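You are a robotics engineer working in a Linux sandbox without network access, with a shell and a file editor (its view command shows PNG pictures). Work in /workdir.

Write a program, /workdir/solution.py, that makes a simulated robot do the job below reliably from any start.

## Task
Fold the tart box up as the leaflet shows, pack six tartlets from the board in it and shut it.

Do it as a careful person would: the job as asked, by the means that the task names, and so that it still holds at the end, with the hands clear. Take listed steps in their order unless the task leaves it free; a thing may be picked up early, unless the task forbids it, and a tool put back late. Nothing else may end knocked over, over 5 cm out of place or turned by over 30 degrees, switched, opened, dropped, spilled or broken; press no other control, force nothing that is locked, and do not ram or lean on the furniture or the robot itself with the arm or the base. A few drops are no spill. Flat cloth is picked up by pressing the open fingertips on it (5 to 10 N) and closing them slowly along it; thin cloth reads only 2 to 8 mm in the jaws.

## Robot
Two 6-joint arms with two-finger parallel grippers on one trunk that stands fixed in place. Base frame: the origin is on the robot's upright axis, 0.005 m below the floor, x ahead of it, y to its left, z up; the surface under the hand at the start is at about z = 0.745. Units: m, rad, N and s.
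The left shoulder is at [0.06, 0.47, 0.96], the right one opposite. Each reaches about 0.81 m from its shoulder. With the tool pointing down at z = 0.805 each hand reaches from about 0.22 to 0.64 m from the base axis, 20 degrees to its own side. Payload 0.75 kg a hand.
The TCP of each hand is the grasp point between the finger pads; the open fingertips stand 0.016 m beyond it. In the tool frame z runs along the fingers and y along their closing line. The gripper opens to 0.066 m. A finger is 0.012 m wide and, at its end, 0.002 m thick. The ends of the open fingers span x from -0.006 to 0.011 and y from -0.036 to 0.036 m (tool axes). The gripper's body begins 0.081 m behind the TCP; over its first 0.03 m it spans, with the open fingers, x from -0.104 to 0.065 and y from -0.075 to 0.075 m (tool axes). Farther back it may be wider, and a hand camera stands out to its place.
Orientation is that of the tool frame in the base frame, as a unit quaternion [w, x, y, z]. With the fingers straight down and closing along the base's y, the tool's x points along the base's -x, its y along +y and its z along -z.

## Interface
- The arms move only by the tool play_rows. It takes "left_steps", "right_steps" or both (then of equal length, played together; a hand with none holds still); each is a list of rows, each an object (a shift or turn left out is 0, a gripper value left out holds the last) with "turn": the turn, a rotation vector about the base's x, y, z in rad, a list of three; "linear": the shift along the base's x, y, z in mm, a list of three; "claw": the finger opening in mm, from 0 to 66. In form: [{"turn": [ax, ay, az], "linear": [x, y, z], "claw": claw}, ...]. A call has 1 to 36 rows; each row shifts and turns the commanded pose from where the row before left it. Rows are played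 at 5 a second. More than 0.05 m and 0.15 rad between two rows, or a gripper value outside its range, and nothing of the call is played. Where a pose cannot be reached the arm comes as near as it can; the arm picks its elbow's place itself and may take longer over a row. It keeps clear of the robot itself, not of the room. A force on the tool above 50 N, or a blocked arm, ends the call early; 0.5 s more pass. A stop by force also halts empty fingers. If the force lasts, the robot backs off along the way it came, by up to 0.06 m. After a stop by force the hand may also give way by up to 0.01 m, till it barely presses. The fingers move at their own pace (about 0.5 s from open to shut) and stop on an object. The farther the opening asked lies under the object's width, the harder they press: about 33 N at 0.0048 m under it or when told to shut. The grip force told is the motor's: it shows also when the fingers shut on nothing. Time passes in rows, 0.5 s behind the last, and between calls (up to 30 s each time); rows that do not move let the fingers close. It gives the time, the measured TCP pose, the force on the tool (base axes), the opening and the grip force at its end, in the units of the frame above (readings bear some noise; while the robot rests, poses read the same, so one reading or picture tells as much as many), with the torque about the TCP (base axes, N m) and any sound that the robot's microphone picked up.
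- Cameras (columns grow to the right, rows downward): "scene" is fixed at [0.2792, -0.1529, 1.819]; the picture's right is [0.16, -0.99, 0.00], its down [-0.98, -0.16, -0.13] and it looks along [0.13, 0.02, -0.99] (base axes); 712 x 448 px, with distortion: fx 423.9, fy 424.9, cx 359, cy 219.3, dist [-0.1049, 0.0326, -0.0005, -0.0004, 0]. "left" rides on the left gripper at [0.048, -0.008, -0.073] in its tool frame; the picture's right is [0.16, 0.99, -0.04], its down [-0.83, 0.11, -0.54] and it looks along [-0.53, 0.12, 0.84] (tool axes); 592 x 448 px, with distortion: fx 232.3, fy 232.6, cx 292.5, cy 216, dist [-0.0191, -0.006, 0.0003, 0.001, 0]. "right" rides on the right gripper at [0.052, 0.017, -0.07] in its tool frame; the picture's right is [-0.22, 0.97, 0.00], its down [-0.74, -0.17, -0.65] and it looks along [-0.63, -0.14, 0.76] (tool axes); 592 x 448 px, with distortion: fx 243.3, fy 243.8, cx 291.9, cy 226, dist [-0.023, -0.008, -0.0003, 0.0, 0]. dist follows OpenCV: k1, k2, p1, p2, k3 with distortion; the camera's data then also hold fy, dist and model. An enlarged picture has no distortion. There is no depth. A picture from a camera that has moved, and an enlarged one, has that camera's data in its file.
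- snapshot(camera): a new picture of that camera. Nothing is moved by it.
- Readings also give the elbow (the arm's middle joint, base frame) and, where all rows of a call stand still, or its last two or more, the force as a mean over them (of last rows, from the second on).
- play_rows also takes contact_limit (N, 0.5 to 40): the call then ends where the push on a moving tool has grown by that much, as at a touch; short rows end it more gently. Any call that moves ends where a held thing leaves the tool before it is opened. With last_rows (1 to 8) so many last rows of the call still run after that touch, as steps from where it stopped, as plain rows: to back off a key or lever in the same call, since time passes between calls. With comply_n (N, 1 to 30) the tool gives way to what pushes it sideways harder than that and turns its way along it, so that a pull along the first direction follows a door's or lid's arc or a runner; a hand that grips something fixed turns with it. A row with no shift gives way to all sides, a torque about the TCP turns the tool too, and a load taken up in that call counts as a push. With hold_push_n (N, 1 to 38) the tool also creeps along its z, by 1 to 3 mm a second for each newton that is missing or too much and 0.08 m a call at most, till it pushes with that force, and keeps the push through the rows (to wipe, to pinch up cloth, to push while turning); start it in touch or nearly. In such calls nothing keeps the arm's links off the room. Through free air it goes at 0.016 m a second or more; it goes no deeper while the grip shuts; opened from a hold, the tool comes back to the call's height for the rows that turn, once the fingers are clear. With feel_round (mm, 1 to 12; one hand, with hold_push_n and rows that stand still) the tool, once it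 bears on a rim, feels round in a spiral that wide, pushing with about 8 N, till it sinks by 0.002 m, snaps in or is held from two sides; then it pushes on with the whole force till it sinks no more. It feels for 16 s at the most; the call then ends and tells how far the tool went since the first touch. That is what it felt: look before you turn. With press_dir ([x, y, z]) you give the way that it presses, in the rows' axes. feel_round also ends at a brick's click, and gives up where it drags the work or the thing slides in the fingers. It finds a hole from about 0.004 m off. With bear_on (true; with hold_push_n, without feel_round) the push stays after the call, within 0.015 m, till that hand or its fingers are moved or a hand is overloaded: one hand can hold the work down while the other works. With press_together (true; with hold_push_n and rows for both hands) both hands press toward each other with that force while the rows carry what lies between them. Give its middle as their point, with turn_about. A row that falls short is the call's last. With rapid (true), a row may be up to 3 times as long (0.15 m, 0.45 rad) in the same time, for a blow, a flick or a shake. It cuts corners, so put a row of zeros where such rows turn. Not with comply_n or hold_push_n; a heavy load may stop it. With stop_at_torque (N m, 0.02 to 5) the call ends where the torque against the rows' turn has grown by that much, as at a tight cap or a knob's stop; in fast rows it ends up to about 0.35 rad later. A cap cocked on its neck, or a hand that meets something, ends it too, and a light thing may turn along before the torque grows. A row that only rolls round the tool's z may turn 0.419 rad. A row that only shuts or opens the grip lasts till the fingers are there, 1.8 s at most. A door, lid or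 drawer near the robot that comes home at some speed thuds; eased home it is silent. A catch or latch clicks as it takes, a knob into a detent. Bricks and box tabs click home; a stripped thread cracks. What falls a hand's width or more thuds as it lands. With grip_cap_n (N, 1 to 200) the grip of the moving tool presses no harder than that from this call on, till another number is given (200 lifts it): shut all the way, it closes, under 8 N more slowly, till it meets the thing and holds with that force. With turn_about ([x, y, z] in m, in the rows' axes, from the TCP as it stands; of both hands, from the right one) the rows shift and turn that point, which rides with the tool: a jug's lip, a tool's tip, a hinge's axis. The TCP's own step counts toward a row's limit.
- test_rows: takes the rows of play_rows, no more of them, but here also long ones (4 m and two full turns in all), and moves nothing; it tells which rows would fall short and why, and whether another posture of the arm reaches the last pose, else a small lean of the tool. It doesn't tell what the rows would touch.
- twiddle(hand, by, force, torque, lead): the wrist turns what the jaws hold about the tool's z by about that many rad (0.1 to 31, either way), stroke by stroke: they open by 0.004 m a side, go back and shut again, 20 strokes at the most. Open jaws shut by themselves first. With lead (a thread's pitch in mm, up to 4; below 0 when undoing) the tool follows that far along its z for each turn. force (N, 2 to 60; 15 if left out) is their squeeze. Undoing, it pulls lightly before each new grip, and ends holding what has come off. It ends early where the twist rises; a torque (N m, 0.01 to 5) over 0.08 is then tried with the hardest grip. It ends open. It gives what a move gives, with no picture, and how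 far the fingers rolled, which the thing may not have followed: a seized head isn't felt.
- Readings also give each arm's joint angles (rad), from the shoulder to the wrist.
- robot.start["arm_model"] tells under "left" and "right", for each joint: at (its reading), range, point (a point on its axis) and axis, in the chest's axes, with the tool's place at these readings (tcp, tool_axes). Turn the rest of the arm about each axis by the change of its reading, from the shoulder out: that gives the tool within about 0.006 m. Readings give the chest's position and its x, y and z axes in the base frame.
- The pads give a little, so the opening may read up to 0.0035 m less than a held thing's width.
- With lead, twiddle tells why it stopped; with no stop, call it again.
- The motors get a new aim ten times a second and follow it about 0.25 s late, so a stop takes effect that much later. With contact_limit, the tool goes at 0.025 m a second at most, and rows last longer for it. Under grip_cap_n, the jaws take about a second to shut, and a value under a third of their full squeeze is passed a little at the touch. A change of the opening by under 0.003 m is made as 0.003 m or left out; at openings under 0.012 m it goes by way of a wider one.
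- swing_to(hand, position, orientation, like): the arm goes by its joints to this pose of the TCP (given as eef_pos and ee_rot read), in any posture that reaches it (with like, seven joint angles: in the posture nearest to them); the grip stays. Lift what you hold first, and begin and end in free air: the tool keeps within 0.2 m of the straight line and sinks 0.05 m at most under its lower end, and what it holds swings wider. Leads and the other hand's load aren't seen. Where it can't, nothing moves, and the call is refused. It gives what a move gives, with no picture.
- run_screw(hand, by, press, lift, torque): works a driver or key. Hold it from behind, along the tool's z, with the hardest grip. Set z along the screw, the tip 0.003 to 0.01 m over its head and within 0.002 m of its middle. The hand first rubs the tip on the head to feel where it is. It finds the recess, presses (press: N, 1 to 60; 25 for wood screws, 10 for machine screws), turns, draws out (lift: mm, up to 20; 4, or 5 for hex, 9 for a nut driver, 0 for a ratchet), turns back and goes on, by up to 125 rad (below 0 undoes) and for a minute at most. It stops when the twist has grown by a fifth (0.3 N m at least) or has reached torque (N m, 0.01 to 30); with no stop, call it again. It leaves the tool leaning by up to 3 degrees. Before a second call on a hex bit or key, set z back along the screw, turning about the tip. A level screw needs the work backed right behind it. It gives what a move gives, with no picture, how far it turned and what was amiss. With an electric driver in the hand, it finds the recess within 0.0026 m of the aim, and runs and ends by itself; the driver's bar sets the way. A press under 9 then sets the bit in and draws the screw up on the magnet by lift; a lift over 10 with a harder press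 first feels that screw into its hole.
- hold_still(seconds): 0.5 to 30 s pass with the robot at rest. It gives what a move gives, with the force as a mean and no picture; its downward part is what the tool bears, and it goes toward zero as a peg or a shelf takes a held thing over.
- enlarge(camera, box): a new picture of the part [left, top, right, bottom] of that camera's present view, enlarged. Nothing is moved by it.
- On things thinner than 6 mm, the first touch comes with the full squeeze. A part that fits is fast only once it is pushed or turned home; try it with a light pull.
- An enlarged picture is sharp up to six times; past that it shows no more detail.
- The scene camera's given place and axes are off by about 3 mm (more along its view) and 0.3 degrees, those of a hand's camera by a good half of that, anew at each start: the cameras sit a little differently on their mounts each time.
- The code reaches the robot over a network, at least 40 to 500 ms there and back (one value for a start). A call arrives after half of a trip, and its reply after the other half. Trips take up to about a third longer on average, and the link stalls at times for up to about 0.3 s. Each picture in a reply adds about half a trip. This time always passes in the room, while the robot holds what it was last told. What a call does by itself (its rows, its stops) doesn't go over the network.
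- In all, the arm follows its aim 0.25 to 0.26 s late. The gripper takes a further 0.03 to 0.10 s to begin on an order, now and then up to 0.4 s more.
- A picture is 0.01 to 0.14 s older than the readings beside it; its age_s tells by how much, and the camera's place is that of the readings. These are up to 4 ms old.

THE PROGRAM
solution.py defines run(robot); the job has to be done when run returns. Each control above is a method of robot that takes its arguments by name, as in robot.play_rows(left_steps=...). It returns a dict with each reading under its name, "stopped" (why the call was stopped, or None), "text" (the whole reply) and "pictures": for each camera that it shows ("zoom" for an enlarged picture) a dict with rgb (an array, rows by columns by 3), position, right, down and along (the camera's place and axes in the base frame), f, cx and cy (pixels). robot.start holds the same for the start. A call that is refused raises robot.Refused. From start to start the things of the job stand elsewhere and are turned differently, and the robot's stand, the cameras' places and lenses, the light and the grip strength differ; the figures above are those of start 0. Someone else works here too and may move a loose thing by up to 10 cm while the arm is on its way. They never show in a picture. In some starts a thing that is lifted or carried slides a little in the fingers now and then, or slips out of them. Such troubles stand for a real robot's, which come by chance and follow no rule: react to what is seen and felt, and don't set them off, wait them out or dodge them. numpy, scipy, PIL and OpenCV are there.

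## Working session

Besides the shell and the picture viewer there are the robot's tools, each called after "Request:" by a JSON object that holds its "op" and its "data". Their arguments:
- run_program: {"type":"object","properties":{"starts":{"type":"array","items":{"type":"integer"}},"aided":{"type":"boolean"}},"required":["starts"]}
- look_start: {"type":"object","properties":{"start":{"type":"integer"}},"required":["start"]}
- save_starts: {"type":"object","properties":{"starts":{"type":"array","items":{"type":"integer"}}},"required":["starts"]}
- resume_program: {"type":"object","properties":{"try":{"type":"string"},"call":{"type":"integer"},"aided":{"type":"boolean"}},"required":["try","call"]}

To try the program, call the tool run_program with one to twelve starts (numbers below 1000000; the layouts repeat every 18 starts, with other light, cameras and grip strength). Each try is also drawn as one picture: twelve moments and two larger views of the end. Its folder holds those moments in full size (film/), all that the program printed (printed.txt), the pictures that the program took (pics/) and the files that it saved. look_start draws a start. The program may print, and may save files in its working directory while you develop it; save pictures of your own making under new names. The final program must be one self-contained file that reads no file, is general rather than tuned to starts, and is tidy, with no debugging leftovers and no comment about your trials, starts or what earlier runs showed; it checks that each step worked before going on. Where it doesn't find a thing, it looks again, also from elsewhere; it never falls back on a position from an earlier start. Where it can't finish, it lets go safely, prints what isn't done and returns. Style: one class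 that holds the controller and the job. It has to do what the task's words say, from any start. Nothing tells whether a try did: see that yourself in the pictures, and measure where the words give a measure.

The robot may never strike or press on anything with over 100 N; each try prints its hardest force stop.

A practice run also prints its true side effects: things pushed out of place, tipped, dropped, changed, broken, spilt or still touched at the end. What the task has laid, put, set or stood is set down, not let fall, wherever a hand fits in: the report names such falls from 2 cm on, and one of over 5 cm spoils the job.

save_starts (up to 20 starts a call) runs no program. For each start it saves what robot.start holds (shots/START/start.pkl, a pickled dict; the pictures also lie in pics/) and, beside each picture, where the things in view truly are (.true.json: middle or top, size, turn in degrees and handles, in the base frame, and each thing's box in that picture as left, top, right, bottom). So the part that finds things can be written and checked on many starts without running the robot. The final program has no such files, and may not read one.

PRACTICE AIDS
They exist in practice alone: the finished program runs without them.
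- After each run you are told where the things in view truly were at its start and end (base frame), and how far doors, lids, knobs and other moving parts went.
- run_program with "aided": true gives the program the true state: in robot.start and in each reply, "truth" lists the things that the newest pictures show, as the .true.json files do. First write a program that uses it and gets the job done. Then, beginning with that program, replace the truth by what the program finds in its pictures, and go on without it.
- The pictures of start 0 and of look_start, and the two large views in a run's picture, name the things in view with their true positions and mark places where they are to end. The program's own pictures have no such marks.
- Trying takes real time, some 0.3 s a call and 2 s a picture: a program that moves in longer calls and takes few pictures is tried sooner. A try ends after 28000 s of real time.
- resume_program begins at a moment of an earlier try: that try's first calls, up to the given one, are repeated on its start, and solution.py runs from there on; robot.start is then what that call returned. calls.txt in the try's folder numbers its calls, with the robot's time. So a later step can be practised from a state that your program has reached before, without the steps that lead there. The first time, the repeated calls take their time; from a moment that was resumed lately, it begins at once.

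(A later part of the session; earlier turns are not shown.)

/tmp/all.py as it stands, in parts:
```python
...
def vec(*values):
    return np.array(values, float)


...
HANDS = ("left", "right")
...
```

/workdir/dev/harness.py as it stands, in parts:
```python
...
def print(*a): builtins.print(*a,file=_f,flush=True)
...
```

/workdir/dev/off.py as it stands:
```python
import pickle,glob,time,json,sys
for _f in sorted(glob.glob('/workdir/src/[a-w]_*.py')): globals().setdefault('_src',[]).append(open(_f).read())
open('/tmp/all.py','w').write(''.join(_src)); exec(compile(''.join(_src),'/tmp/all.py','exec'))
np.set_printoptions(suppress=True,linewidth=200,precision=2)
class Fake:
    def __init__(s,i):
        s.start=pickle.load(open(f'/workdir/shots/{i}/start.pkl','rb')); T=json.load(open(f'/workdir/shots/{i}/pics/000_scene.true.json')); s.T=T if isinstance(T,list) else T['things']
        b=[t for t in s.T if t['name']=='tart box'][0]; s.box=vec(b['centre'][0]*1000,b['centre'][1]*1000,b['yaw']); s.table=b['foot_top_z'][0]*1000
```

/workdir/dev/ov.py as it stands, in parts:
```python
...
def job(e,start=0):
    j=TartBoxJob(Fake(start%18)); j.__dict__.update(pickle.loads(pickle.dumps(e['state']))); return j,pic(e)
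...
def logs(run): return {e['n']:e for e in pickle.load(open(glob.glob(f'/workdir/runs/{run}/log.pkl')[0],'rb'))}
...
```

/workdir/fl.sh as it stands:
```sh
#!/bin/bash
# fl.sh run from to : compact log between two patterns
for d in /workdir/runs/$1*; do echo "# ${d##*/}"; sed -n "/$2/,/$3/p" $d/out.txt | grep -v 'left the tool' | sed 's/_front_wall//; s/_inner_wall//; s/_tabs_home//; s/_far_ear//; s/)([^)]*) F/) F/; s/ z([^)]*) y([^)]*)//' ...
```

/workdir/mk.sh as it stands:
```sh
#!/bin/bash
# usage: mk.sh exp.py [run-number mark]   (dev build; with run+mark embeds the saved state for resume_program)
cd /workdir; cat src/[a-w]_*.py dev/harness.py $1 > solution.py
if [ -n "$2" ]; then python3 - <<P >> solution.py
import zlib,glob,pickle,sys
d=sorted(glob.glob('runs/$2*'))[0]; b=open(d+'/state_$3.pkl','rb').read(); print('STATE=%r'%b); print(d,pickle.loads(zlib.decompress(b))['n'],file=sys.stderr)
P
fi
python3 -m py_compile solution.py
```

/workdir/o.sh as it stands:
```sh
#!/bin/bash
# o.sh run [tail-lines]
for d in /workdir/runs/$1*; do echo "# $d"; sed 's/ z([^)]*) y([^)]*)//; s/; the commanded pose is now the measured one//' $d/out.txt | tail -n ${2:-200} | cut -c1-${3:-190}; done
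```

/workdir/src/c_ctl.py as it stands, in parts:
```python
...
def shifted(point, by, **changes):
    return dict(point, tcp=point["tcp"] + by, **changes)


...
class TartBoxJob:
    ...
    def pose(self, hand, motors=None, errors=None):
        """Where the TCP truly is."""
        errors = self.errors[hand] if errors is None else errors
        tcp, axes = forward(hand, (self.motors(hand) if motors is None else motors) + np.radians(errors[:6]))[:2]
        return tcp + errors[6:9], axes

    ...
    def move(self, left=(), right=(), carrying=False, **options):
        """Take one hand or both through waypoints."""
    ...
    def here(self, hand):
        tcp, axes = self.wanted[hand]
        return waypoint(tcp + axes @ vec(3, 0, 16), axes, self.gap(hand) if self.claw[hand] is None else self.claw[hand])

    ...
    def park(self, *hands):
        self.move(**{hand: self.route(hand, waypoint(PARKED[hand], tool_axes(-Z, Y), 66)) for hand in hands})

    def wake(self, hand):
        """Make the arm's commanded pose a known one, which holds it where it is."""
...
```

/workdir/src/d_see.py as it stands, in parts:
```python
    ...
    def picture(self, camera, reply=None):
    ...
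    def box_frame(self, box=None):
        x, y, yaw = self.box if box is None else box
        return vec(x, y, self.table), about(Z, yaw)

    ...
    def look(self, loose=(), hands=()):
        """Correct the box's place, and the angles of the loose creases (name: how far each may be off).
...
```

Request:
{"op": "run_program", "data": {"starts": [19,20,22,25,26,28,29,31,33], "aided": true}}

```text
start 19: the program ran to its end; ended at 1270 s after 435 calls; force stops 0; side effects: none; picture: runs/102_start19/film.png
truly, at the start (base frame, m): tart box middle [0.391, 0.235, 0.742], turned 10.0 degrees; tartlet middle [0.488, -0.198, 0.763], turned -54.0 degrees; tart box inside top [0.391, 0.237, 0.743], turned 10.0 degrees; tartlet middle [0.394, -0.262, 0.763], turned 91.0 degrees; tartlet middle [0.463, -0.292, 0.763], turned -55.0 degrees; tartlet middle [0.383, -0.202, 0.763], turned 24.0 degrees; tartlet middle [0.312, -0.253, 0.763], turned -78.0 degrees; tartlet middle [0.317, -0.185, 0.763], turned 72.0 degrees; board middle [0.388, -0.228, 0.746], turned 83.0 degrees; tart box inner wall middle [0.419, 0.074, 0.742], turned to 0.0 degrees (shut 90.0, open 0.0); tart box wall top middle [0.415, 0.1, 0.742], turned to -0.0 degrees (shut 90.0, open 0.0); tart box left front ear middle [0.292, 0.104, 0.742], turned to -0.0 degrees (shut 90.0, open 0.0); tart box front wall middle [0.41, 0.126, 0.742], turned to -0.0 degrees (shut 90.0, open 0.0); tart box left side middle [0.273, 0.215, 0.742], turned to 0.0 degrees (shut 90.0, open 0.0); tart box right front ear middle [0.529, 0.145, 0.742], turned to -0.0 degrees (shut 90.0, open 0.0); tart box right side middle [0.51, 0.256, 0.742], turned to 0.0 degrees (shut 90.0, open 0.0)
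truly, at the end (base frame, m): tart box middle [0.389, -0.036, 0.742], turned -2.0 degrees; tart box inside top [0.389, -0.034, 0.743], turned -2.0 degrees; board middle [0.388, -0.228, 0.746], turned 83.0 degrees
truly, parts that move: tart box inner wall turns from 90 (shut) to 0 (open) degrees: 0 at the start, 0 to 109.6 on the way, 84.6 at the end; tart box wall top turns from 90 (shut) to 0 (open) degrees: -0 at the start, -0.1 to 97.4 on the way, 94.5 at the end; tart box left front ear turns from 90 (shut) to 0 (open) degrees: -0 at the start, -1 to 148.4 on the way, 89.6 at the end; tart box front wall turns from 90 (shut) to 0 (open) degrees: -0 at the start, -1.6 to 90.8 on the way, 89.4 at the end; tart box left side turns from 90 (shut) to 0 (open) degrees: 0 at the start, 0 to 113.3 on the way, 89.7 at the end; tart box right front ear turns from 90 (shut) to 0 (open) degrees: -0 at the start, -1.2 to 148.7 on the way, 89.6 at the end; tart box right side turns from 90 (shut) to 0 (open) degrees: 0 at the start, 0 to 113.9 on the way, 89.7 at the end; tart box lid flap turns from 90 (shut) to 0 (open) degrees: 0 at the start, 0 to 118.7 on the way, 86.3 at the end

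start 20: the program ran to its end; ended at 450 s after 171 calls; force stops 0; side effects: none; picture: runs/102_start20/film.png
truly, at the start (base frame, m): tart box middle [0.428, 0.078, 0.745], turned -5.0 degrees; tartlet middle [0.35, -0.295, 0.766], turned 111.0 degrees; tart box inside top [0.428, 0.08, 0.747], turned -5.0 degrees; tartlet middle [0.441, -0.308, 0.766], turned 89.0 degrees; tartlet middle [0.535, -0.261, 0.766], turned 9.0 degrees; tartlet middle [0.457, -0.24, 0.766], turned 149.0 degrees; tartlet middle [0.39, -0.235, 0.766], turned -42.0 degrees; tartlet middle [0.519, -0.362, 0.766], turned 107.0 degrees; board middle [0.453, -0.285, 0.75], turned -111.0 degrees; tart box left front ear middle [0.298, -0.022, 0.745], turned to -0.0 degrees (shut 90.0, open 0.0); tart box left side middle [0.308, 0.089, 0.745], turned to 0.0 degrees (shut 90.0, open 0.0); tart box front wall middle [0.417, -0.032, 0.745], turned to -0.0 degrees (shut 90.0, open 0.0); tart box wall top middle [0.415, -0.058, 0.745], turned to -0.0 degrees (shut 90.0, open 0.0); tart box inner wall middle [0.412, -0.085, 0.745], turned to 0.0 degrees (shut 90.0, open 0.0); tart box left back ear middle [0.318, 0.199, 0.745], turned to 0.0 degrees (shut 90.0, open 0.0); tart box back wall middle [0.438, 0.188, 0.745], turned to -0.0 degrees (shut 90.0, open 0.0)
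truly, at the end (base frame, m): tart box middle [0.384, 0.245, 0.745], turned -3.0 degrees; tartlet middle [0.35, -0.295, 0.766], turned 111.0 degrees; tart box inside top [0.384, 0.247, 0.747], turned -3.0 degrees; tartlet middle [0.441, -0.308, 0.766], turned 89.0 degrees; tartlet middle [0.535, -0.261, 0.766], turned 9.0 degrees; tartlet middle [0.457, -0.24, 0.766], turned 149.0 degrees; tartlet middle [0.39, -0.235, 0.766], turned -42.0 degrees; tartlet middle [0.519, -0.362, 0.766], turned 107.0 degrees; tart box lid flap middle [0.4, 0.56, 0.745], turned to -0.0 degrees (shut 90.0, open 0.0); tart box left lid wing middle [0.285, 0.469, 0.745], turned to 0.8 degrees (shut 90.0, open 0.0); tart box lid middle [0.395, 0.46, 0.745], turned to 0.0 degrees (shut 90.0, open 0.0); tart box left back ear middle [0.278, 0.36, 0.764], turned to -5.5 degrees (shut 90.0, open 0.0); board middle [0.453, -0.285, 0.75], turned -111.0 degrees; tart box right lid wing middle [0.505, 0.458, 0.745], turned to 0.2 degrees (shut 90.0, open 0.0); tart box back wall middle [0.389, 0.355, 0.745], turned to -0.0 degrees (shut 90.0, open 0.0)
truly, parts that move: tart box left front ear turns from 90 (shut) to 0 (open) degrees: -0 at the start, -9.2 to -0 on the way, -5.7 at the end; tart box left side turns from 90 (shut) to 0 (open) degrees: 0 at the start, 0 to 112.3 on the way, 57.9 at the end; tart box front wall turns from 90 (shut) to 0 (open) degrees: -0 at the start, -1.1 to 3 on the way, 0 at the end; tart box wall top turns from 90 (shut) to 0 (open) degrees: -0 at the start, -0.2 to 35.5 on the way, 35.3 at the end; tart box inner wall turns from 90 (shut) to 0 (open) degrees: 0 at the start, -0.5 to 8.2 on the way, -0.5 at the end; tart box left back ear turns from 90 (shut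) to 0 (open) degrees: 0 at the start, -5.5 to 0 on the way, -5.5 at the end; tart box back wall turns from 90 (shut) to 0 (open) degrees: -0 at the start, -0.1 to 0.1 on the way, -0 at the end; tart box lid flap turns from 90 (shut) to 0 (open) degrees: 0 at the start, 0 to 0 on the way, -0 at the end

start 22: the program ran to its end; ended at 1185 s after 470 calls; force stops 0; side effects: none; picture: runs/102_start22/film.png
truly, at the start (base frame, m): tart box middle [0.302, 0.248, 0.744], turned 10.0 degrees; tartlet middle [0.395, -0.201, 0.765], turned 38.0 degrees; tart box inside top [0.302, 0.25, 0.745], turned 10.0 degrees; tartlet middle [0.413, -0.115, 0.765], turned 165.0 degrees; tartlet middle [0.329, -0.15, 0.765], turned 87.0 degrees; tartlet middle [0.358, 0.02, 0.765], turned -49.0 degrees; tartlet middle [0.442, -0.004, 0.765], turned 171.0 degrees; tartlet middle [0.354, -0.091, 0.765], turned 77.0 degrees; tart box front wall middle [0.322, 0.14, 0.744], turned to -0.0 degrees (shut 90.0, open 0.0); tart box right side middle [0.42, 0.27, 0.744], turned to 0.0 degrees (shut 90.0, open 0.0); tart box right front ear middle [0.44, 0.159, 0.744], turned to -0.0 degrees (shut 90.0, open 0.0); tart box wall top middle [0.327, 0.113, 0.744], turned to -0.0 degrees (shut 90.0, open 0.0); tart box inner wall middle [0.331, 0.087, 0.744], turned to 0.0 degrees (shut 90.0, open 0.0); tart box back wall middle [0.282, 0.357, 0.744], turned to -0.0 degrees (shut 90.0, open 0.0); tart box right back ear middle [0.4, 0.378, 0.744], turned to 0.0 degrees (shut 90.0, open 0.0); tart box left side middle [0.184, 0.226, 0.744], turned to 0.0 degrees (shut 90.0, open 0.0)
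truly, at the end (base frame, m): tart box middle [0.403, 0.136, 0.744], turned 3.0 degrees; tartlet middle [0.403, 0.108, 0.756], turned -110.0 degrees; tart box inside top [0.403, 0.138, 0.745], turned 3.0 degrees; tartlet middle [0.403, 0.17, 0.756], turned 82.0 degrees; tartlet middle [0.465, 0.109, 0.756], turned 152.0 degrees; tartlet middle [0.347, 0.104, 0.756], turned -151.0 degrees; tartlet middle [0.344, 0.167, 0.756], turned -25.0 degrees
truly, parts that move: tart box front wall turns from 90 (shut) to 0 (open) degrees: -0 at the start, -1.9 to 89.9 on the way, 89.4 at the end; tart box right side turns from 90 (shut) to 0 (open) degrees: 0 at the start, 0 to 114 on the way, 90.4 at the end; tart box right front ear turns from 90 (shut) to 0 (open) degrees: -0 at the start, -1.1 to 146 on the way, 89.6 at the end; tart box wall top turns from 90 (shut) to 0 (open) degrees: -0 at the start, -0.1 to 96.9 on the way, 81.7 at the end; tart box inner wall turns from 90 (shut) to 0 (open) degrees: 0 at the start, -0.1 to 109 on the way, 97.3 at the end; tart box back wall turns from 90 (shut) to 0 (open) degrees: -0 at the start, -1.9 to 90.5 on the way, 90.5 at the end; tart box right back ear turns from 90 (shut) to 0 (open) degrees: 0 at the start, -1.2 to 90 on the way, 90 at the end; tart box left side turns from 90 (shut) to 0 (open) degrees: 0 at the start, 0 to 114 on the way, 88.9 at the end

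start 25: the program ran to its end; ended at 83 s after 44 calls; force stops 1, the hardest at 50 N; side effects: tart box is still touched; picture: runs/102_start25/film.png
truly, at the start (base frame, m): tart box middle [0.356, 0.135, 0.743], turned 5.0 degrees; tartlet middle [0.381, -0.291, 0.764], turned -103.0 degrees; tart box inside top [0.356, 0.137, 0.744], turned 5.0 degrees; tartlet middle [0.534, -0.231, 0.764], turned -83.0 degrees; tartlet middle [0.431, -0.163, 0.764], turned -135.0 degrees; tartlet middle [0.375, -0.195, 0.764], turned -61.0 degrees; tartlet middle [0.47, -0.267, 0.764], turned 67.0 degrees; tartlet middle [0.526, -0.128, 0.764], turned 96.0 degrees; tart box front wall middle [0.365, 0.025, 0.743], turned to -0.0 degrees (shut 90.0, open 0.0); tart box wall top middle [0.367, -0.001, 0.743], turned to -0.0 degrees (shut 90.0, open 0.0); tart box left side middle [0.236, 0.126, 0.743], turned to 0.0 degrees (shut 90.0, open 0.0); board middle [0.457, -0.204, 0.747], turned -71.0 degrees; tart box left front ear middle [0.246, 0.014, 0.743], turned to -0.0 degrees (shut 90.0, open 0.0); tart box inner wall middle [0.369, -0.028, 0.743], turned to 0.0 degrees (shut 90.0, open 0.0); tart box right side middle [0.476, 0.145, 0.743], turned to 0.0 degrees (shut 90.0, open 0.0); tart box back wall middle [0.347, 0.245, 0.743], turned to -0.0 degrees (shut 90.0, open 0.0)
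truly, at the end (base frame, m): tart box middle [0.348, 0.136, 0.743], turned 4.0 degrees; tartlet middle [0.381, -0.291, 0.764], turned -103.0 degrees; tart box inside top [0.348, 0.138, 0.744], turned 4.0 degrees; tartlet middle [0.534, -0.231, 0.764], turned -83.0 degrees; tartlet middle [0.431, -0.163, 0.764], turned -135.0 degrees; tartlet middle [0.375, -0.195, 0.764], turned -61.0 degrees; tartlet middle [0.47, -0.267, 0.764], turned 67.0 degrees; tartlet middle [0.526, -0.128, 0.764], turned 96.0 degrees; tart box right side middle [0.467, 0.144, 0.75], turned to 16.6 degrees (shut 90.0, open 0.0); tart box right front ear middle [0.475, 0.032, 0.75], turned to 0.0 degrees (shut 90.0, open 0.0); tart box right back ear middle [0.459, 0.254, 0.75], turned to 0.0 degrees (shut 90.0, open 0.0); tart box front wall middle [0.356, 0.026, 0.743], turned to 0.2 degrees (shut 90.0, open 0.0); tart box back wall middle [0.341, 0.246, 0.743], turned to 0.1 degrees (shut 90.0, open 0.0); tart box wall top middle [0.358, -0.001, 0.743], turned to -0.0 degrees (shut 90.0, open 0.0); tart box inner wall middle [0.36, -0.027, 0.743], turned to -0.0 degrees (shut 90.0, open 0.0); box leaflet middle [0.661, 0.105, 0.874], turned -77.0 degrees
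truly, parts that move: tart box front wall turns from 90 (shut) to 0 (open) degrees: -0 at the start, -0 to 0.2 on the way, 0.2 at the end; tart box wall top turns from 90 (shut) to 0 (open) degrees: -0 at the start, -0 to -0 on the way, -0 at the end; tart box left side turns from 90 (shut) to 0 (open) degrees: 0 at the start, 0 to 0 on the way, 0 at the end; tart box left front ear turns from 90 (shut) to 0 (open) degrees: -0 at the start, -0 to -0 on the way, -0 at the end; tart box inner wall turns from 90 (shut) to 0 (open) degrees: 0 at the start, 0 to 0 on the way, -0 at the end; tart box right side turns from 90 (shut) to 0 (open) degrees: 0 at the start, 0 to 16.6 on the way, 16.6 at the end; tart box back wall turns from 90 (shut) to 0 (open) degrees: -0 at the start, -0 to 0.1 on the way, 0.1 at the end; tart box lid flap turns from 90 (shut) to 0 (open) degrees: 0 at the start, 0 to 0 on the way, 0 at the end

start 26: the program ran to its end; ended at 701 s after 239 calls; force stops 1, the hardest at 55 N; side effects: tart box left dust is still touched; picture: runs/102_start26/film.png
truly, at the start (base frame, m): tart box middle [0.432, 0.131, 0.743], turned -31.0 degrees; tartlet middle [0.398, -0.192, 0.764], turned -142.0 degrees; tart box inside top [0.433, 0.133, 0.745], turned -31.0 degrees; tartlet middle [0.302, -0.162, 0.764], turned -137.0 degrees; tartlet middle [0.36, -0.121, 0.764], turned 39.0 degrees; tartlet middle [0.413, -0.266, 0.764], turned 39.0 degrees; tartlet middle [0.333, -0.33, 0.764], turned -170.0 degrees; tartlet middle [0.29, -0.223, 0.764], turned -8.0 degrees; board middle [0.354, -0.221, 0.748], turned -161.0 degrees; tart box front wall middle [0.376, 0.037, 0.743], turned to -0.0 degrees (shut 90.0, open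 0.0); tart box wall top middle [0.362, 0.014, 0.743], turned to -0.0 degrees (shut 90.0, open 0.0); tart box left front ear middle [0.271, 0.096, 0.743], turned to -0.0 degrees (shut 90.0, open 0.0); tart box inner wall middle [0.348, -0.009, 0.743], turned to 0.0 degrees (shut 90.0, open 0.0); tart box left side middle [0.329, 0.193, 0.743], turned to 0.0 degrees (shut 90.0, open 0.0); tart box right front ear middle [0.478, -0.027, 0.743], turned to -0.0 degrees (shut 90.0, open 0.0); tart box right side middle [0.535, 0.07, 0.743], turned to 0.0 degrees (shut 90.0, open 0.0)
truly, at the end (base frame, m): tart box middle [0.4, 0.15, 0.743], turned -7.0 degrees; tartlet middle [0.398, -0.192, 0.764], turned -142.0 degrees; tart box inside top [0.4, 0.151, 0.745], turned -7.0 degrees; tartlet middle [0.302, -0.162, 0.764], turned -137.0 degrees; tartlet middle [0.36, -0.121, 0.764], turned 39.0 degrees; tartlet middle [0.413, -0.266, 0.764], turned 39.0 degrees; tartlet middle [0.333, -0.33, 0.764], turned -170.0 degrees; tartlet middle [0.29, -0.223, 0.764], turned -8.0 degrees; tart box left lid wing middle [0.335, 0.378, 0.761], turned to 91.1 degrees (shut 90.0, open 0.0); tart box lid middle [0.426, 0.363, 0.743], turned to 0.0 degrees (shut 90.0, open 0.0); tart box lid flap middle [0.438, 0.463, 0.743], turned to 0.2 degrees (shut 90.0, open 0.0); tart box left back ear middle [0.34, 0.241, 0.767], turned to 89.9 degrees (shut 90.0, open 0.0); tart box back wall middle [0.413, 0.259, 0.743], turned to -0.0 degrees (shut 90.0, open 0.0); tart box right lid wing middle [0.516, 0.356, 0.761], turned to 94.4 degrees (shut 90.0, open 0.0); tart box right back ear middle [0.48, 0.224, 0.767], turned to 89.7 degrees (shut 90.0, open 0.0); tart box left side middle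 [0.304, 0.161, 0.767], turned to 89.2 degrees (shut 90.0, open 0.0)
truly, parts that move: tart box front wall turns from 90 (shut) to 0 (open) degrees: -0 at the start, -1.6 to 90.3 on the way, 89.5 at the end; tart box wall top turns from 90 (shut) to 0 (open) degrees: -0 at the start, -0.2 to 97.5 on the way, 81.1 at the end; tart box left front ear turns from 90 (shut) to 0 (open) degrees: -0 at the start, -1.4 to 146.3 on the way, 89.6 at the end; tart box inner wall turns from 90 (shut) to 0 (open) degrees: 0 at the start, 0 to 109.4 on the way, 98 at the end; tart box left side turns from 90 (shut) to 0 (open) degrees: 0 at the start, 0 to 135 on the way, 89.2 at the end; tart box right front ear turns from 90 (shut) to 0 (open) degrees: -0 at the start, -1.8 to 146.7 on the way, 89.6 at the end; tart box right side turns from 90 (shut) to 0 (open) degrees: 0 at the start, 0 to 135.3 on the way, 88.9 at the end; tart box left lid wing turns from 90 (shut) to 0 (open) degrees: 0 at the start, 0 to 91.2 on the way, 91.1 at the end

start 28: the program ran to its end; ended at 1159 s after 481 calls; force stops 0; side effects: none; picture: runs/102_start28/film.png
truly, at the start (base frame, m): tart box middle [0.417, 0.221, 0.74], turned 24.0 degrees; tartlet middle [0.42, -0.108, 0.761], turned -101.0 degrees; tart box inside top [0.416, 0.222, 0.741], turned 24.0 degrees; tartlet middle [0.366, -0.199, 0.761], turned 80.0 degrees; tartlet middle [0.468, -0.272, 0.761], turned 156.0 degrees; tartlet middle [0.458, -0.169, 0.761], turned -38.0 degrees; tartlet middle [0.405, -0.282, 0.761], turned 84.0 degrees; tartlet middle [0.331, -0.119, 0.761], turned 34.0 degrees; tart box left front ear middle [0.353, 0.069, 0.74], turned to -0.0 degrees (shut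 90.0, open 0.0); board middle [0.409, -0.19, 0.744], turned -155.0 degrees; tart box left side middle [0.307, 0.172, 0.74], turned to 0.0 degrees (shut 90.0, open 0.0); tart box front wall middle [0.462, 0.12, 0.74], turned to -0.0 degrees (shut 90.0, open 0.0); tart box wall top middle [0.473, 0.095, 0.74], turned to -0.0 degrees (shut 90.0, open 0.0); tart box inner wall middle [0.483, 0.071, 0.74], turned to 0.0 degrees (shut 90.0, open 0.0); tart box left back ear middle [0.263, 0.273, 0.74], turned to 0.0 degrees (shut 90.0, open 0.0); tart box back wall middle [0.372, 0.322, 0.74], turned to -0.0 degrees (shut 90.0, open 0.0)
truly, at the end (base frame, m): tart box middle [0.374, 0.04, 0.74], turned 0.0 degrees; tart box inside top [0.374, 0.042, 0.741], turned 0.0 degrees; tartlet middle [0.377, 0.07, 0.752], turned 76.0 degrees; tartlet middle [0.432, 0.009, 0.752], turned 153.0 degrees; tartlet middle [0.432, 0.073, 0.752], turned -29.0 degrees; board middle [0.409, -0.196, 0.744], turned -156.0 degrees
truly, parts that move: tart box left front ear turns from 90 (shut) to 0 (open) degrees: -0 at the start, -1 to 147.7 on the way, 89.6 at the end; tart box left side turns from 90 (shut) to 0 (open) degrees: 0 at the start, 0 to 108.4 on the way, 89.6 at the end; tart box front wall turns from 90 (shut) to 0 (open) degrees: -0 at the start, -1.6 to 90.4 on the way, 89.4 at the end; tart box wall top turns from 90 (shut) to 0 (open) degrees: -0 at the start, -0.3 to 97.1 on the way, 94 at the end; tart box inner wall turns from 90 (shut) to 0 (open) degrees: 0 at the start, -0.1 to 108.4 on the way, 85.2 at the end; tart box left back ear turns from 90 (shut) to 0 (open) degrees: 0 at the start, -1.1 to 100.4 on the way, 90.6 at the end; tart box back wall turns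 from 90 (shut) to 0 (open) degrees: -0 at the start, -1.6 to 90.5 on the way, 90.5 at the end; tart box lid flap turns from 90 (shut) to 0 (open) degrees: 0 at the start, 0 to 118.6 on the way, 86.8 at the end

start 29: the program ran to its end; ended at 168 s after 62 calls; force stops 1, the hardest at 50 N; side effects: tart box right side is still touched; picture: runs/102_start29/film.png
truly, at the start (base frame, m): tart box middle [0.281, 0.369, 0.748], turned 6.0 degrees; tartlet middle [0.422, 0.06, 0.77], turned 175.0 degrees; tart box inside top [0.281, 0.371, 0.75], turned 6.0 degrees; tartlet middle [0.357, 0.06, 0.77], turned -124.0 degrees; tartlet middle [0.434, -0.024, 0.77], turned -164.0 degrees; tartlet middle [0.526, -0.032, 0.77], turned 154.0 degrees; tartlet middle [0.492, 0.055, 0.77], turned -32.0 degrees; tartlet middle [0.365, -0.023, 0.77], turned -73.0 degrees; board middle [0.432, 0.008, 0.753], turned -88.0 degrees; tart box right front ear middle [0.411, 0.27, 0.748], turned to -0.0 degrees (shut 90.0, open 0.0); tart box right side middle [0.4, 0.381, 0.748], turned to 0.0 degrees (shut 90.0, open 0.0); tart box front wall middle [0.292, 0.26, 0.748], turned to -0.0 degrees (shut 90.0, open 0.0); tart box wall top middle [0.295, 0.233, 0.748], turned to -0.0 degrees (shut 90.0, open 0.0); box leaflet middle [0.6, 0.385, 0.88], turned -87.0 degrees; tart box inner wall middle [0.297, 0.207, 0.748], turned to 0.0 degrees (shut 90.0, open 0.0); tart box right back ear middle [0.389, 0.491, 0.748], turned to 0.0 degrees (shut 90.0, open 0.0)
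truly, at the end (base frame, m): tart box middle [0.342, 0.291, 0.748], turned 5.0 degrees; tartlet middle [0.422, 0.06, 0.77], turned 175.0 degrees; tart box inside top [0.342, 0.293, 0.75], turned 5.0 degrees; tartlet middle [0.357, 0.06, 0.77], turned -124.0 degrees; tartlet middle [0.434, -0.024, 0.77], turned -164.0 degrees; tartlet middle [0.526, -0.032, 0.77], turned 154.0 degrees; tartlet middle [0.492, 0.055, 0.77], turned -32.0 degrees; tartlet middle [0.365, -0.023, 0.77], turned -73.0 degrees; tart box right side middle [0.433, 0.299, 0.771], turned to 104.6 degrees (shut 90.0, open 0.0); tart box right front ear middle [0.443, 0.187, 0.771], turned to 0.0 degrees (shut 90.0, open 0.0); tart box right back ear middle [0.423, 0.409, 0.771], turned to 0.0 degrees (shut 90.0, open 0.0); tart box front wall middle [0.352, 0.181, 0.748], turned to 0.0 degrees (shut 90.0, open 0.0); tart box back wall middle [0.332, 0.401, 0.748], turned to 0.0 degrees (shut 90.0, open 0.0); tart box wall top middle [0.355, 0.155, 0.748], turned to -0.0 degrees (shut 90.0, open 0.0); tart box inner wall middle [0.357, 0.128, 0.748], turned to -0.0 degrees (shut 90.0, open 0.0); box leaflet middle [0.6, 0.385, 0.88], turned -87.0 degrees
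truly, parts that move: tart box right front ear turns from 90 (shut) to 0 (open) degrees: -0 at the start, -0 to -0 on the way, 0 at the end; tart box right side turns from 90 (shut) to 0 (open) degrees: 0 at the start, 0 to 104.7 on the way, 104.6 at the end; tart box front wall turns from 90 (shut) to 0 (open) degrees: -0 at the start, -0 to 0.2 on the way, 0 at the end; tart box wall top turns from 90 (shut) to 0 (open) degrees: -0 at the start, -0 to -0 on the way, -0 at the end; tart box inner wall turns from 90 (shut) to 0 (open) degrees: 0 at the start, 0 to 0 on the way, -0 at the end; tart box right back ear turns from 90 (shut) to 0 (open) degrees: 0 at the start, 0 to 0 on the way, 0 at the end; tart box lid flap turns from 90 (shut) to 0 (open) degrees: 0 at the start, 0 to 0 on the way, 0 at the end; tart box lid turns from 90 (shut) to 0 (open) degrees: 0 at the start, 0 to 0 on the way, 0 at the end

start 31: the program ran to its end; ended at 646 s after 230 calls; force stops 1, the hardest at 54 N; side effects: none; picture: runs/102_start31/film.png
truly, at the start (base frame, m): tart box middle [0.41, 0.185, 0.734], turned 2.0 degrees; tartlet middle [0.46, -0.077, 0.755], turned -155.0 degrees; tart box inside top [0.41, 0.186, 0.736], turned 2.0 degrees; tartlet middle [0.536, -0.173, 0.755], turned 121.0 degrees; tartlet middle [0.547, -0.06, 0.755], turned 45.0 degrees; tartlet middle [0.446, -0.147, 0.755], turned -62.0 degrees; tartlet middle [0.377, -0.162, 0.755], turned -76.0 degrees; tartlet middle [0.396, -0.04, 0.755], turned -115.0 degrees; board middle [0.462, -0.109, 0.739], turned -98.0 degrees; tart box inner wall middle [0.416, 0.021, 0.734], turned to 0.0 degrees (shut 90.0, open 0.0); tart box left side middle [0.29, 0.18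, 0.734], turned to 0.0 degrees (shut 90.0, open 0.0); tart box left front ear middle [0.294, 0.068, 0.734], turned to -0.0 degrees (shut 90.0, open 0.0); tart box wall top middle [0.415, 0.048, 0.734], turned to -0.0 degrees (shut 90.0, open 0.0); tart box front wall middle [0.414, 0.075, 0.734], turned to -0.0 degrees (shut 90.0, open 0.0); tart box left back ear middle [0.286, 0.29, 0.734], turned to 0.0 degrees (shut 90.0, open 0.0); tart box back wall middle [0.406, 0.295, 0.734], turned to -0.0 degrees (shut 90.0, open 0.0)
truly, at the end (base frame, m): tart box middle [0.389, 0.19, 0.734], turned 0.0 degrees; tartlet middle [0.46, -0.077, 0.755], turned -155.0 degrees; tart box inside top [0.389, 0.192, 0.736], turned 0.0 degrees; tartlet middle [0.536, -0.173, 0.755], turned 121.0 degrees; tartlet middle [0.547, -0.06, 0.755], turned 45.0 degrees; tartlet middle [0.446, -0.147, 0.755], turned -62.0 degrees; tartlet middle [0.377, -0.162, 0.755], turned -76.0 degrees; tartlet middle [0.396, -0.04, 0.755], turned -115.0 degrees; tart box left lid wing middle [0.279, 0.409, 0.734], turned to 0.1 degrees (shut 90.0, open 0.0); tart box lid middle [0.39, 0.405, 0.734], turned to 0.0 degrees (shut 90.0, open 0.0); tart box lid flap middle [0.39, 0.506, 0.734], turned to 0.1 degrees (shut 90.0, open 0.0); tart box left back ear middle [0.319, 0.273, 0.758], turned to 90.2 degrees (shut 90.0, open 0.0); tart box back wall middle [0.389, 0.3, 0.734], turned to -0.0 degrees (shut 90.0, open 0.0); tart box right lid wing middle [0.483, 0.408, 0.752], turned to 84.6 degrees (shut 90.0, open 0.0); tart box right back ear middle [0.459, 0.274, 0.758], turned to 88.9 degrees (shut 90.0, open 0.0); tart box left side middle [0.292, 0.19, 0.758], turned to 89.2 degrees (shut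 90.0, open 0.0)
truly, parts that move: tart box inner wall turns from 90 (shut) to 0 (open) degrees: 0 at the start, 0 to 108.8 on the way, 88.9 at the end; tart box left side turns from 90 (shut) to 0 (open) degrees: 0 at the start, 0 to 114.8 on the way, 89.2 at the end; tart box left front ear turns from 90 (shut) to 0 (open) degrees: -0 at the start, -1.1 to 148 on the way, 89.6 at the end; tart box wall top turns from 90 (shut) to 0 (open) degrees: -0 at the start, -0.1 to 97.4 on the way, 90.3 at the end; tart box front wall turns from 90 (shut) to 0 (open) degrees: -0 at the start, -1 to 90.5 on the way, 89.4 at the end; tart box left back ear turns from 90 (shut) to 0 (open) degrees: 0 at the start, -1.1 to 90.3 on the way, 90.2 at the end; tart box back wall turns from 90 (shut) to 0 (open) degrees: -0 at the start, -0.1 to 0.1 on the way, -0 at the end; tart box lid flap turns from 90 (shut) to 0 (open) degrees: 0 at the start, 0 to 0.1 on the way, 0.1 at the end

start 33: the program ran to its end; ended at 300 s after 98 calls; force stops 0; side effects: none; picture: runs/102_start33/film.png
truly, at the start (base frame, m): tart box middle [0.407, 0.137, 0.733], turned -8.0 degrees; tartlet middle [0.531, -0.232, 0.755], turned -52.0 degrees; tart box inside top [0.408, 0.139, 0.735], turned -8.0 degrees; tartlet middle [0.598, -0.152, 0.755], turned 95.0 degrees; tartlet middle [0.498, -0.154, 0.755], turned -68.0 degrees; tartlet middle [0.621, -0.255, 0.755], turned 143.0 degrees; tartlet middle [0.533, -0.092, 0.755], turned 136.0 degrees; tartlet middle [0.664, -0.207, 0.755], turned -11.0 degrees; tart box left side middle [0.288, 0.154, 0.733], turned to 0.0 degrees (shut 90.0, open 0.0); tart box left front ear middle [0.273, 0.042, 0.733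], turned to -0.0 degrees (shut 90.0, open 0.0); tart box front wall middle [0.392, 0.028, 0.733], turned to -0.0 degrees (shut 90.0, open 0.0); board middle [0.584, -0.193, 0.738], turned -130.0 degrees; tart box wall top middle [0.389, 0.002, 0.733], turned to -0.0 degrees (shut 90.0, open 0.0); tart box left back ear middle [0.303, 0.262, 0.733], turned to 0.0 degrees (shut 90.0, open 0.0); tart box inner wall middle [0.385, -0.025, 0.733], turned to 0.0 degrees (shut 90.0, open 0.0); tart box back wall middle [0.422, 0.247, 0.733], turned to -0.0 degrees (shut 90.0, open 0.0)
truly, at the end (base frame, m): tart box middle [0.802, -0.031, 0.041], turned -36.0 degrees; tartlet middle [0.531, -0.232, 0.755], turned -52.0 degrees; tartlet middle [0.598, -0.152, 0.755], turned 95.0 degrees; tartlet middle [0.447, -0.245, 0.743], turned -34.0 degrees; tartlet middle [0.621, -0.255, 0.755], turned 143.0 degrees; tartlet middle [0.467, -0.198, 0.755], turned 159.0 degrees; tartlet middle [0.664, -0.207, 0.755], turned -11.0 degrees
truly, parts that move: tart box left side turns from 90 (shut) to 0 (open) degrees: 0 at the start, 0 to 119 on the way, 75.6 at the end; tart box left front ear turns from 90 (shut) to 0 (open) degrees: -0 at the start, -7.2 to 143.1 on the way, 80 at the end; tart box front wall turns from 90 (shut) to 0 (open) degrees: -0 at the start, -0.2 to 0.1 on the way, 0 at the end; tart box wall top turns from 90 (shut) to 0 (open) degrees: -0 at the start, -0.2 to -0 on the way, -0.2 at the end; tart box left back ear turns from 90 (shut) to 0 (open) degrees: 0 at the start, -7.4 to 0 on the way, -7.4 at the end; tart box inner wall turns from 90 (shut) to 0 (open) degrees: 0 at the start, 0 to 0.2 on the way, 0.2 at the end; tart box back wall turns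 from 90 (shut) to 0 (open) degrees: -0 at the start, -0.1 to -0 on the way, -0.1 at the end; tart box lid flap turns from 90 (shut) to 0 (open) degrees: 0 at the start, 0 to 0 on the way, 0 at the end
```

```bash
cd /workdir; for s in 19 22 28; do ./fl.sh 102_start$s 'mark packed' 'mark shut' 110 | grep -v press_lid | tail -4; done; for s in 25 29 26 31; do ./o.sh 102_start$s 6 170 | grep -v 'mark end'; done; ./o.sh 102_start33 12 150;  ./fl.sh 102_start20 'mark cal' 'mark ears' 120 | head -24
```

```text
418 look (1 -5 -0) bw~87 l~67 lf~64 273/31 box=(1 4 -0) lf=62 llw=88 l=62 bw=91
425 look (0 -2 -1) bw~89 l~80 lf~98 241/50 box=0 lf=100 l=78 bw=90 rbe=90
435 look (0 -0 -0) bw~88 l~88 lf~90 223/92 
== mark shut 435 t=1269
450 look (-1 -19 -0) bw~91 l~57 lf~61 257/12 box=0 fw=89 bw=90 lf=65 l=57
460 look (-2 -3 -2) bw~91 l~82 lf~98 188/31 rbe=90 lf=110 l=81 lbe=90
470 look (0 -1 -1) bw~88 l~86 lf~90 203/60 box=0
== mark shut 470 t=1185
461 look (3 -4 -1) bw~90 l~63 lf~63 211/26 box=(2 -0 0) bw=90 lf=62 l=61 rlw=95
471 look (0 -2 -1) bw~90 l~82 lf~98 157/17 box=0 lbe=91 lf=98 l=80
481 look (0 -0 0) bw~87 l~91 lf~90 133/9 box=(2 0 -0)
== mark shut 481 t=1158
# /workdir/runs/102_start25
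36 look (0 0 -0)  270/3 
== mark cal 36 t=61
39 look (0 -0 0) rs~-1 301/3 
  !! ['stopped in row 12 (left hand): the force on the tool passed its limit at 50 N (the readings are from after the stop)']
TROUBLE stopped in row 12 (left hand): the force on the tool passed its limit at 50 N (the readings are from after the stop) ['run', 'exp', 'fold_sides', 'raise_flap', 'p
# /workdir/runs/102_start29
55 look (-13 -1 2) rs~44 218/8 rs=39
goal right side [360. 292.   5.] [16.]
59 look (-3 1 -1)  249/6 
  !! ['stopped in row 27 (left hand): the force on the tool passed its limit at 50 N (the readings are from after the stop)']
TROUBLE stopped in row 27 (left hand): the force on the tool passed its limit at 50 N (the readings are from after the stop) ['run', 'exp', 'fold_sides', 'crease', 'follo
# /workdir/runs/102_start26
226 look (-0 -0 0) llw~9 638/29 
235 look (16 -1 -1) llw~31 640/29 llw=27
  !! ['stopped in row 27 (left hand): the force on the tool passed its limit at 55 N (the readings are from after the stop)']
  !! ['stopped (left hand): the held thing left the tool']
TROUBLE stopped in row 27 (left hand): the force on the tool passed its limit at 55 N (the readings are from after the stop) ['run', 'exp', 'fold_back', 'fold_flap', 'ben
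# /workdir/runs/102_start31
goal left lid wing [388. 200.   0.] [116.]
223 look (-0 -2 0)  277/75 
226 look (0 -0 0) llw~6 592/95 
  !! ['stopped in row 2 (left hand): the force on the tool passed its limit at 54 N (the readings are from after the stop)']
TROUBLE stopped in row 2 (left hand): the force on the tool passed its limit at 54 N (the readings are from after the stop) ['run', 'exp', 'fold_back', 'fold_flap', 'rais
# /workdir/runs/102_start33
63 look (-1 -0 -0) ls~78 300/16 ls=75 lfe=-7 lbe=-7 rs=0
66 look (-0 -0 -0) rs~-0 296/20 
81 look (0 0 0) rs~62 257/15 rs=58
86 look (6 0 -0) rs~78 260/38 rbe=-5 rfe=-5 rs=75
== mark sides 86 t=260
  !! ['heard: thud, thud']
search 0 351
98 look (-199 -689 10) lfe~82 24/222 box=(671 295 -46)tilt177 ls=76 lfe=80
goal right front ear [368.  236.   -2.5] [130.3]
plan 20000 105
TROUBLE the left arm can't reach there ['run', 'exp', 'fold_front', 'fold_front_ear', 'carry', 'follow', 'approach', 'settle', 'move', 'move1', 'move'
== mark end 98 t=299
# 102_start20
== mark cal 36 t=82
39 look (-0 -0 -0) ls~2 464/16 
55 look (-2 0 -0) ls~60 459/12 ls=57
goal left side [388. 252.   0.] [176.]
59 look (1 -1 -0)  289/33 
64 look (-4 -2 -0) ls~77 263/48 lfe=-5 ls=75 lbe=-6
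67 look (0 0 0) rs~-2 325/19 
82 look (0 -0 0) rs~62 265/23 rs=59
87 look (3 -0 -0) rs~77 225/50 rbe=-3 rfe=-3 rs=75
== mark sides 87 t=257
99 look (1 -0 -1) lfe~82 230/42 lfe=-4 fw=-1 iw=1 rs=74
110 look (1 -1 -0) rfe~88 242/42 fw=0 iw=0 rfe=81 rs=75
== mark ears 110 t=334
```

```bash
cd /workdir && cat > dev/sv.py <<'E'
# sv.py run n0 n1 : servo log in the box frame
exec(open('/workdir/dev/ov.py').read())
import sys
run,a,b=sys.argv[1],int(sys.argv[2]),int(sys.argv[3]); L=logs(run); S=pickle.load(open(f'/workdir/runs/{run}/servo.pkl','rb'))
f=lambda v:'('+' '.join('%.0f'%x for x in v)+')'
for n,tag,h,qw,qm,hd,lead,push,F in S:
    if a<=n<=b:
        j,_=job(L[max(k for k in L if k<=n)]); o,B=j.box_frame(); tip=lambda q:(lambda p,R:(p+R@vec(3,0,16)-o)@B)(*j.pose(h,q))
        print(n,tag[:12],h[0],'want',f(tip(qw)) if qw is not None else None,'off',f(tip(qm)-tip(qw)) if qw is not None else '','push',f(push@B),'F',f(np.array(F)@B),'z',f(100*j.pose(h,qm)[1][:,2]@B))
E
python3 dev/sv.py 102_start33 87 98; python3 dev/sv.py 102_start20 88 98; grep -n "^9[0-8] " runs/102_start33/calls.txt | cut -c1-100; ls runs/102_start33/film | tail -3
```

```text
87 approach r want (80 -170 12) off (-1 2 1) push (0 0 0) F (-6 -5 5) z (13 73 -67)
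88 fold_front_e r want (80 -170 3) off (-0 1 1) push (0 0 -15) F (-4 -6 20) z (13 74 -66)
89 approach l want (-96 -125 32) off (-2 -1 -2) push (0 0 0) F (-2 1 3) z (14 1 -99)
90 approach l want (-96 -125 32) off (0 -0 -3) push (0 0 0) F (1 -4 -4) z (13 1 -99)
91 approach l want (-96 -125 32) off (2 -2 0) push (0 0 0) F (3 -5 -4) z (14 -0 -99)
92 approach l want (-96 -125 32) off (-0 0 1) push (0 0 0) F (3 -5 -3) z (14 -0 -99)
94 fold_front_e l want (-59 -81 83) off (3 -3 4) push (0 0 0) F (1 -1 -4) z (14 -1 -99)
95 park l want (-147 409 246) off (-2 -4 0) push (0 0 0) F (3 3 1) z (0 0 -100)
95 park r want (-130 -771 246) off (3 -2 3) push (0 0 0) F (5 -1 2) z (1 -1 -100)
98 approach l want (263 1065 246) off (-2 -4 0) push (0 0 0) F (4 2 1) z (0 0 -100)
88 approach r want (77 -170 12) off (-3 2 1) push (0 0 0) F (-7 -7 3) z (10 66 -74)
89 approach r want (77 -170 12) off (1 0 2) push (0 0 0) F (-7 -6 3) z (10 66 -74)
90 fold_front_e r want (77 -170 3) off (2 0 3) push (0 0 -15) F (-10 -14 28) z (10 67 -74)
92 approach l want (-97 -102 37) off (0 -2 3) push (0 0 0) F (-1 -1 8) z (14 -1 -99)
93 approach l want (-97 -102 37) off (-1 -3 1) push (0 0 0) F (-7 6 11) z (14 -0 -99)
94 approach l want (-97 -102 37) off (-1 -3 1) push (0 0 0) F (-3 1 12) z (14 -0 -99)
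95 approach l want (-97 -102 37) off (-1 -2 1) push (0 0 0) F (-2 -2 9) z (14 -0 -99)
97 fold_front_e l want (-62 -82 83) off (0 0 1) push (0 0 0) F (-1 1 -3) z (14 -0 -99)
98 park l want (-150 410 235) off (-2 1 2) push (0 0 0) F (4 4 1) z (1 0 -100)
98 park r want (-117 -770 235) off (1 -1 1) push (0 0 0) F (3 -1 1) z (1 -0 -100)
90:90 275.9 s play_rows
91:91 276.8 s play_rows
92:92 277.8 s play_rows
93:93 285.9 s play_rows
94:94 292.8 s play_rows
95:95 298.7 s play_rows
96:96 298.9 s enlarge
97:97 299.3 s snapshot
98:98 299.9 s enlarge
09_219s.png
10_268s.png
11_300s.png
```

```bash
cd /workdir && python3 - <<'E'
import pickle,numpy as np,glob
for d in sorted(glob.glob('runs/102_*')+glob.glob('runs/097_*')):
    S=pickle.load(open(d+'/servo.pkl','rb'))
    r=[(np.linalg.norm(s[8]),np.linalg.norm(s[7]),s[1]) for s in S if np.linalg.norm(s[7])>25 and s[2]=='left']
    print(d[5:],'hold',[int(a) for a,b,t in r if t=='hold_down'][:9],'max',int(max(a for a,b,t in r)), open(d+'/out.txt').read().split('\n')[1][5:52])
E
```

```text
097_start0 hold [32, 35, 32, 32, 32, 31, 23, 27, 28] max 40 [ 0.4 -0.2 -0.1 -1.   2.6  1.2  8.9  0.7 -3.2  
097_start11 hold [31, 35] max 39 [ 0.9  0.1 -0.4 -2.2  2.3  4.9  5.8  2.  -2.7  
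097_start14 hold [36, 31] max 37 [ 0.1  0.1 -0.4 -0.3 -1.7 -0.7 -9.8 -2.2  0.2  
097_start17 hold [33, 32] max 36 [ -0.6   0.1  -0.2   2.4   1.2   5.    3.5 -12.
097_start3 hold [34, 34, 33, 32, 18, 32, 36, 31] max 41 [ 0.3 -0.3  0.2 -1.3 -0.9 -1.7  3.2  0.9 -3.9  
097_start5 hold [35, 29] max 36 [ -1.    0.1  -1.2   3.7  -1.5  -1.1 -15.2   0.
097_start6 hold [33, 35, 33, 30, 30, 23, 30, 34, 36] max 45 [ 0.1 -0.1  0.1  1.2 -1.7  0.7 -0.9 -2.2 -3.8 -
097_start9 hold [34, 35, 38, 32, 40, 39, 36, 33] max 42 [ 0.5  0.4 -0.5 -2.5  2.6  5.3  8.   0.7 -0.5 -
102_start19 hold [41, 32, 32, 31, 33, 25, 30, 31] max 46 [ 0.1  0.4 -0.2  0.3  3.1  1.1 18.6  0.7  0.8 -
102_start20 hold [37, 38] max 38 [ 0.3 -0.1  0.1 -0.4 -1.3 -3.  -6.8  1.8  1.4 -
102_start22 hold [33, 37, 33, 33, 37, 29, 32, 33] max 39 [ 0.2 -0.   0.1  0.1  0.5 -1.8  2.8  4.1  1.   
102_start25 hold [39] max 39 [ 0.6 -0.2 -0.1 -1.7 -1.4 -0.  -3.6  1.1 -0.4  
102_start26 hold [34, 32, 35, 34, 33, 34, 30, 23, 34] max 41 [ -0.2  -0.3  -0.1   1.2   2.1  -0.7   3.2  -1.
102_start28 hold [32, 33, 35, 33, 34, 27, 32, 36] max 37 [-0.3  0.3  0.1  0.8 -1.4  0.9  3.1 -4.3 -8.2 -
102_start29 hold [31] max 35 [ 1.2 -0.1 -0.4 -2.2  2.5  4.9  3.3 -3.8 -5.  -
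102_start31 hold [32, 35, 44, 33, 37, 33, 30, 44] max 44 [  1.    0.4  -0.2  -2.7   2.   -1.9   8.2   8.
102_start33 hold [39, 36] max 39 [ 1.4 -0.5 -0.1 -4.4 -0.9  2.6 -6.5  7.2 -0.3  
```

```bash
cd /workdir
cat > dev/x3.py <<'E'
AIDED=False
def exp(g):
    SPLIT.update(exp=1)
    for h in HANDS: g.wanted[h]=g.pose(h); g.push[h]=np.zeros(3)
    g.wake('left'); g.park('left'); g.picture('right'); g.wake('right')
    p=dict(g.here('right'),claw=0,speed=4)
    g.move(right=[shifted(p,Z*k) for k in (5,12,22)]); g.picture('right'); g.look()
    g.move(right=[shifted(p,Z*22,claw=c) for c in (10,20)]); g.picture('right')
E
./mk.sh dev/x3.py 102_start33 sides
```

```text
runs/102_start33 86
```

Request:
{"op": "resume_program", "data": {"try": "102_start33", "call": 94, "aided": true}}

```text
start 33: the program ran to its end; ended at 307 s after 13 calls; force stops 0; side effects: tart box inner is still touched; picture: runs/103_start33/film.png
truly, at the start (base frame, m): tart box middle [0.407, 0.137, 0.733], turned -8.0 degrees; tartlet middle [0.531, -0.232, 0.755], turned -52.0 degrees; tart box inside top [0.408, 0.139, 0.735], turned -8.0 degrees; tartlet middle [0.598, -0.152, 0.755], turned 95.0 degrees; tartlet middle [0.498, -0.154, 0.755], turned -68.0 degrees; tartlet middle [0.621, -0.255, 0.755], turned 143.0 degrees; tartlet middle [0.533, -0.092, 0.755], turned 136.0 degrees; tartlet middle [0.664, -0.207, 0.755], turned -11.0 degrees; tart box left side middle [0.288, 0.154, 0.733], turned to 0.0 degrees (shut 90.0, open 0.0); tart box left front ear middle [0.273, 0.042, 0.733], turned to -0.0 degrees (shut 90.0, open 0.0); tart box front wall middle [0.392, 0.028, 0.733], turned to -0.0 degrees (shut 90.0, open 0.0); board middle [0.584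, -0.193, 0.738], turned -130.0 degrees; tart box wall top middle [0.389, 0.002, 0.733], turned to -0.0 degrees (shut 90.0, open 0.0); tart box left back ear middle [0.303, 0.262, 0.733], turned to 0.0 degrees (shut 90.0, open 0.0); tart box inner wall middle [0.385, -0.025, 0.733], turned to 0.0 degrees (shut 90.0, open 0.0); tart box back wall middle [0.422, 0.247, 0.733], turned to -0.0 degrees (shut 90.0, open 0.0)
truly, at the end (base frame, m): tart box middle [0.394, 0.239, 0.735], turned 0.0 degrees; tartlet middle [0.531, -0.232, 0.755], turned -52.0 degrees; tart box inside top [0.394, 0.241, 0.737], turned 0.0 degrees; tartlet middle [0.598, -0.152, 0.755], turned 95.0 degrees; tartlet middle [0.498, -0.154, 0.755], turned -68.0 degrees; tartlet middle [0.621, -0.255, 0.755], turned 143.0 degrees; tartlet middle [0.533, -0.092, 0.755], turned 136.0 degrees; tartlet middle [0.664, -0.207, 0.755], turned -11.0 degrees; tart box right front ear middle [0.5, 0.127, 0.76], turned to -4.8 degrees (shut 90.0, open 0.0); tart box inner wall middle [0.395, 0.075, 0.742], turned to 1.3 degrees (shut 90.0, open 0.0); tart box wall top middle [0.395, 0.102, 0.74], turned to 1.3 degrees (shut 90.0, open 0.0); tart box front wall middle [0.395, 0.129, 0.739], turned to 1.3 degrees (shut 90.0, open 0.0); tart box left front ear middle [0.32, 0.151, 0.768], turned to 79.8 degrees (shut 90.0, open 0.0); tart box right side middle [0.497, 0.24, 0.758], turned to 75.2 degrees (shut 90.0, open 0.0); tart box left side middle [0.292, 0.239, 0.758], turned to 75.6 degrees (shut 90.0, open 0.0); board middle [0.584, -0.193, 0.738], turned -130.0 degrees
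truly, parts that move: tart box left side turns from 90 (shut) to 0 (open) degrees: 0 at the start, 0 to 119 on the way, 75.6 at the end; tart box left front ear turns from 90 (shut) to 0 (open) degrees: -0 at the start, -7.2 to 143.1 on the way, 79.8 at the end; tart box front wall turns from 90 (shut) to 0 (open) degrees: -0 at the start, -0.2 to 1.3 on the way, 1.3 at the end; tart box wall top turns from 90 (shut) to 0 (open) degrees: -0 at the start, -0.2 to 1.3 on the way, 1.3 at the end; tart box left back ear turns from 90 (shut) to 0 (open) degrees: 0 at the start, -7.4 to 0 on the way, -7.4 at the end; tart box inner wall turns from 90 (shut) to 0 (open) degrees: 0 at the start, 0 to 1.3 on the way, 1.3 at the end; tart box back wall turns from 90 (shut) to 0 (open) degrees: -0 at the start, -0.1 to -0 on the way, -0.1 at the end; tart box lid flap turns from 90 (shut) to 0 (open) degrees: 0 at the start, 0 to 0 on the way, 0 at the end
```

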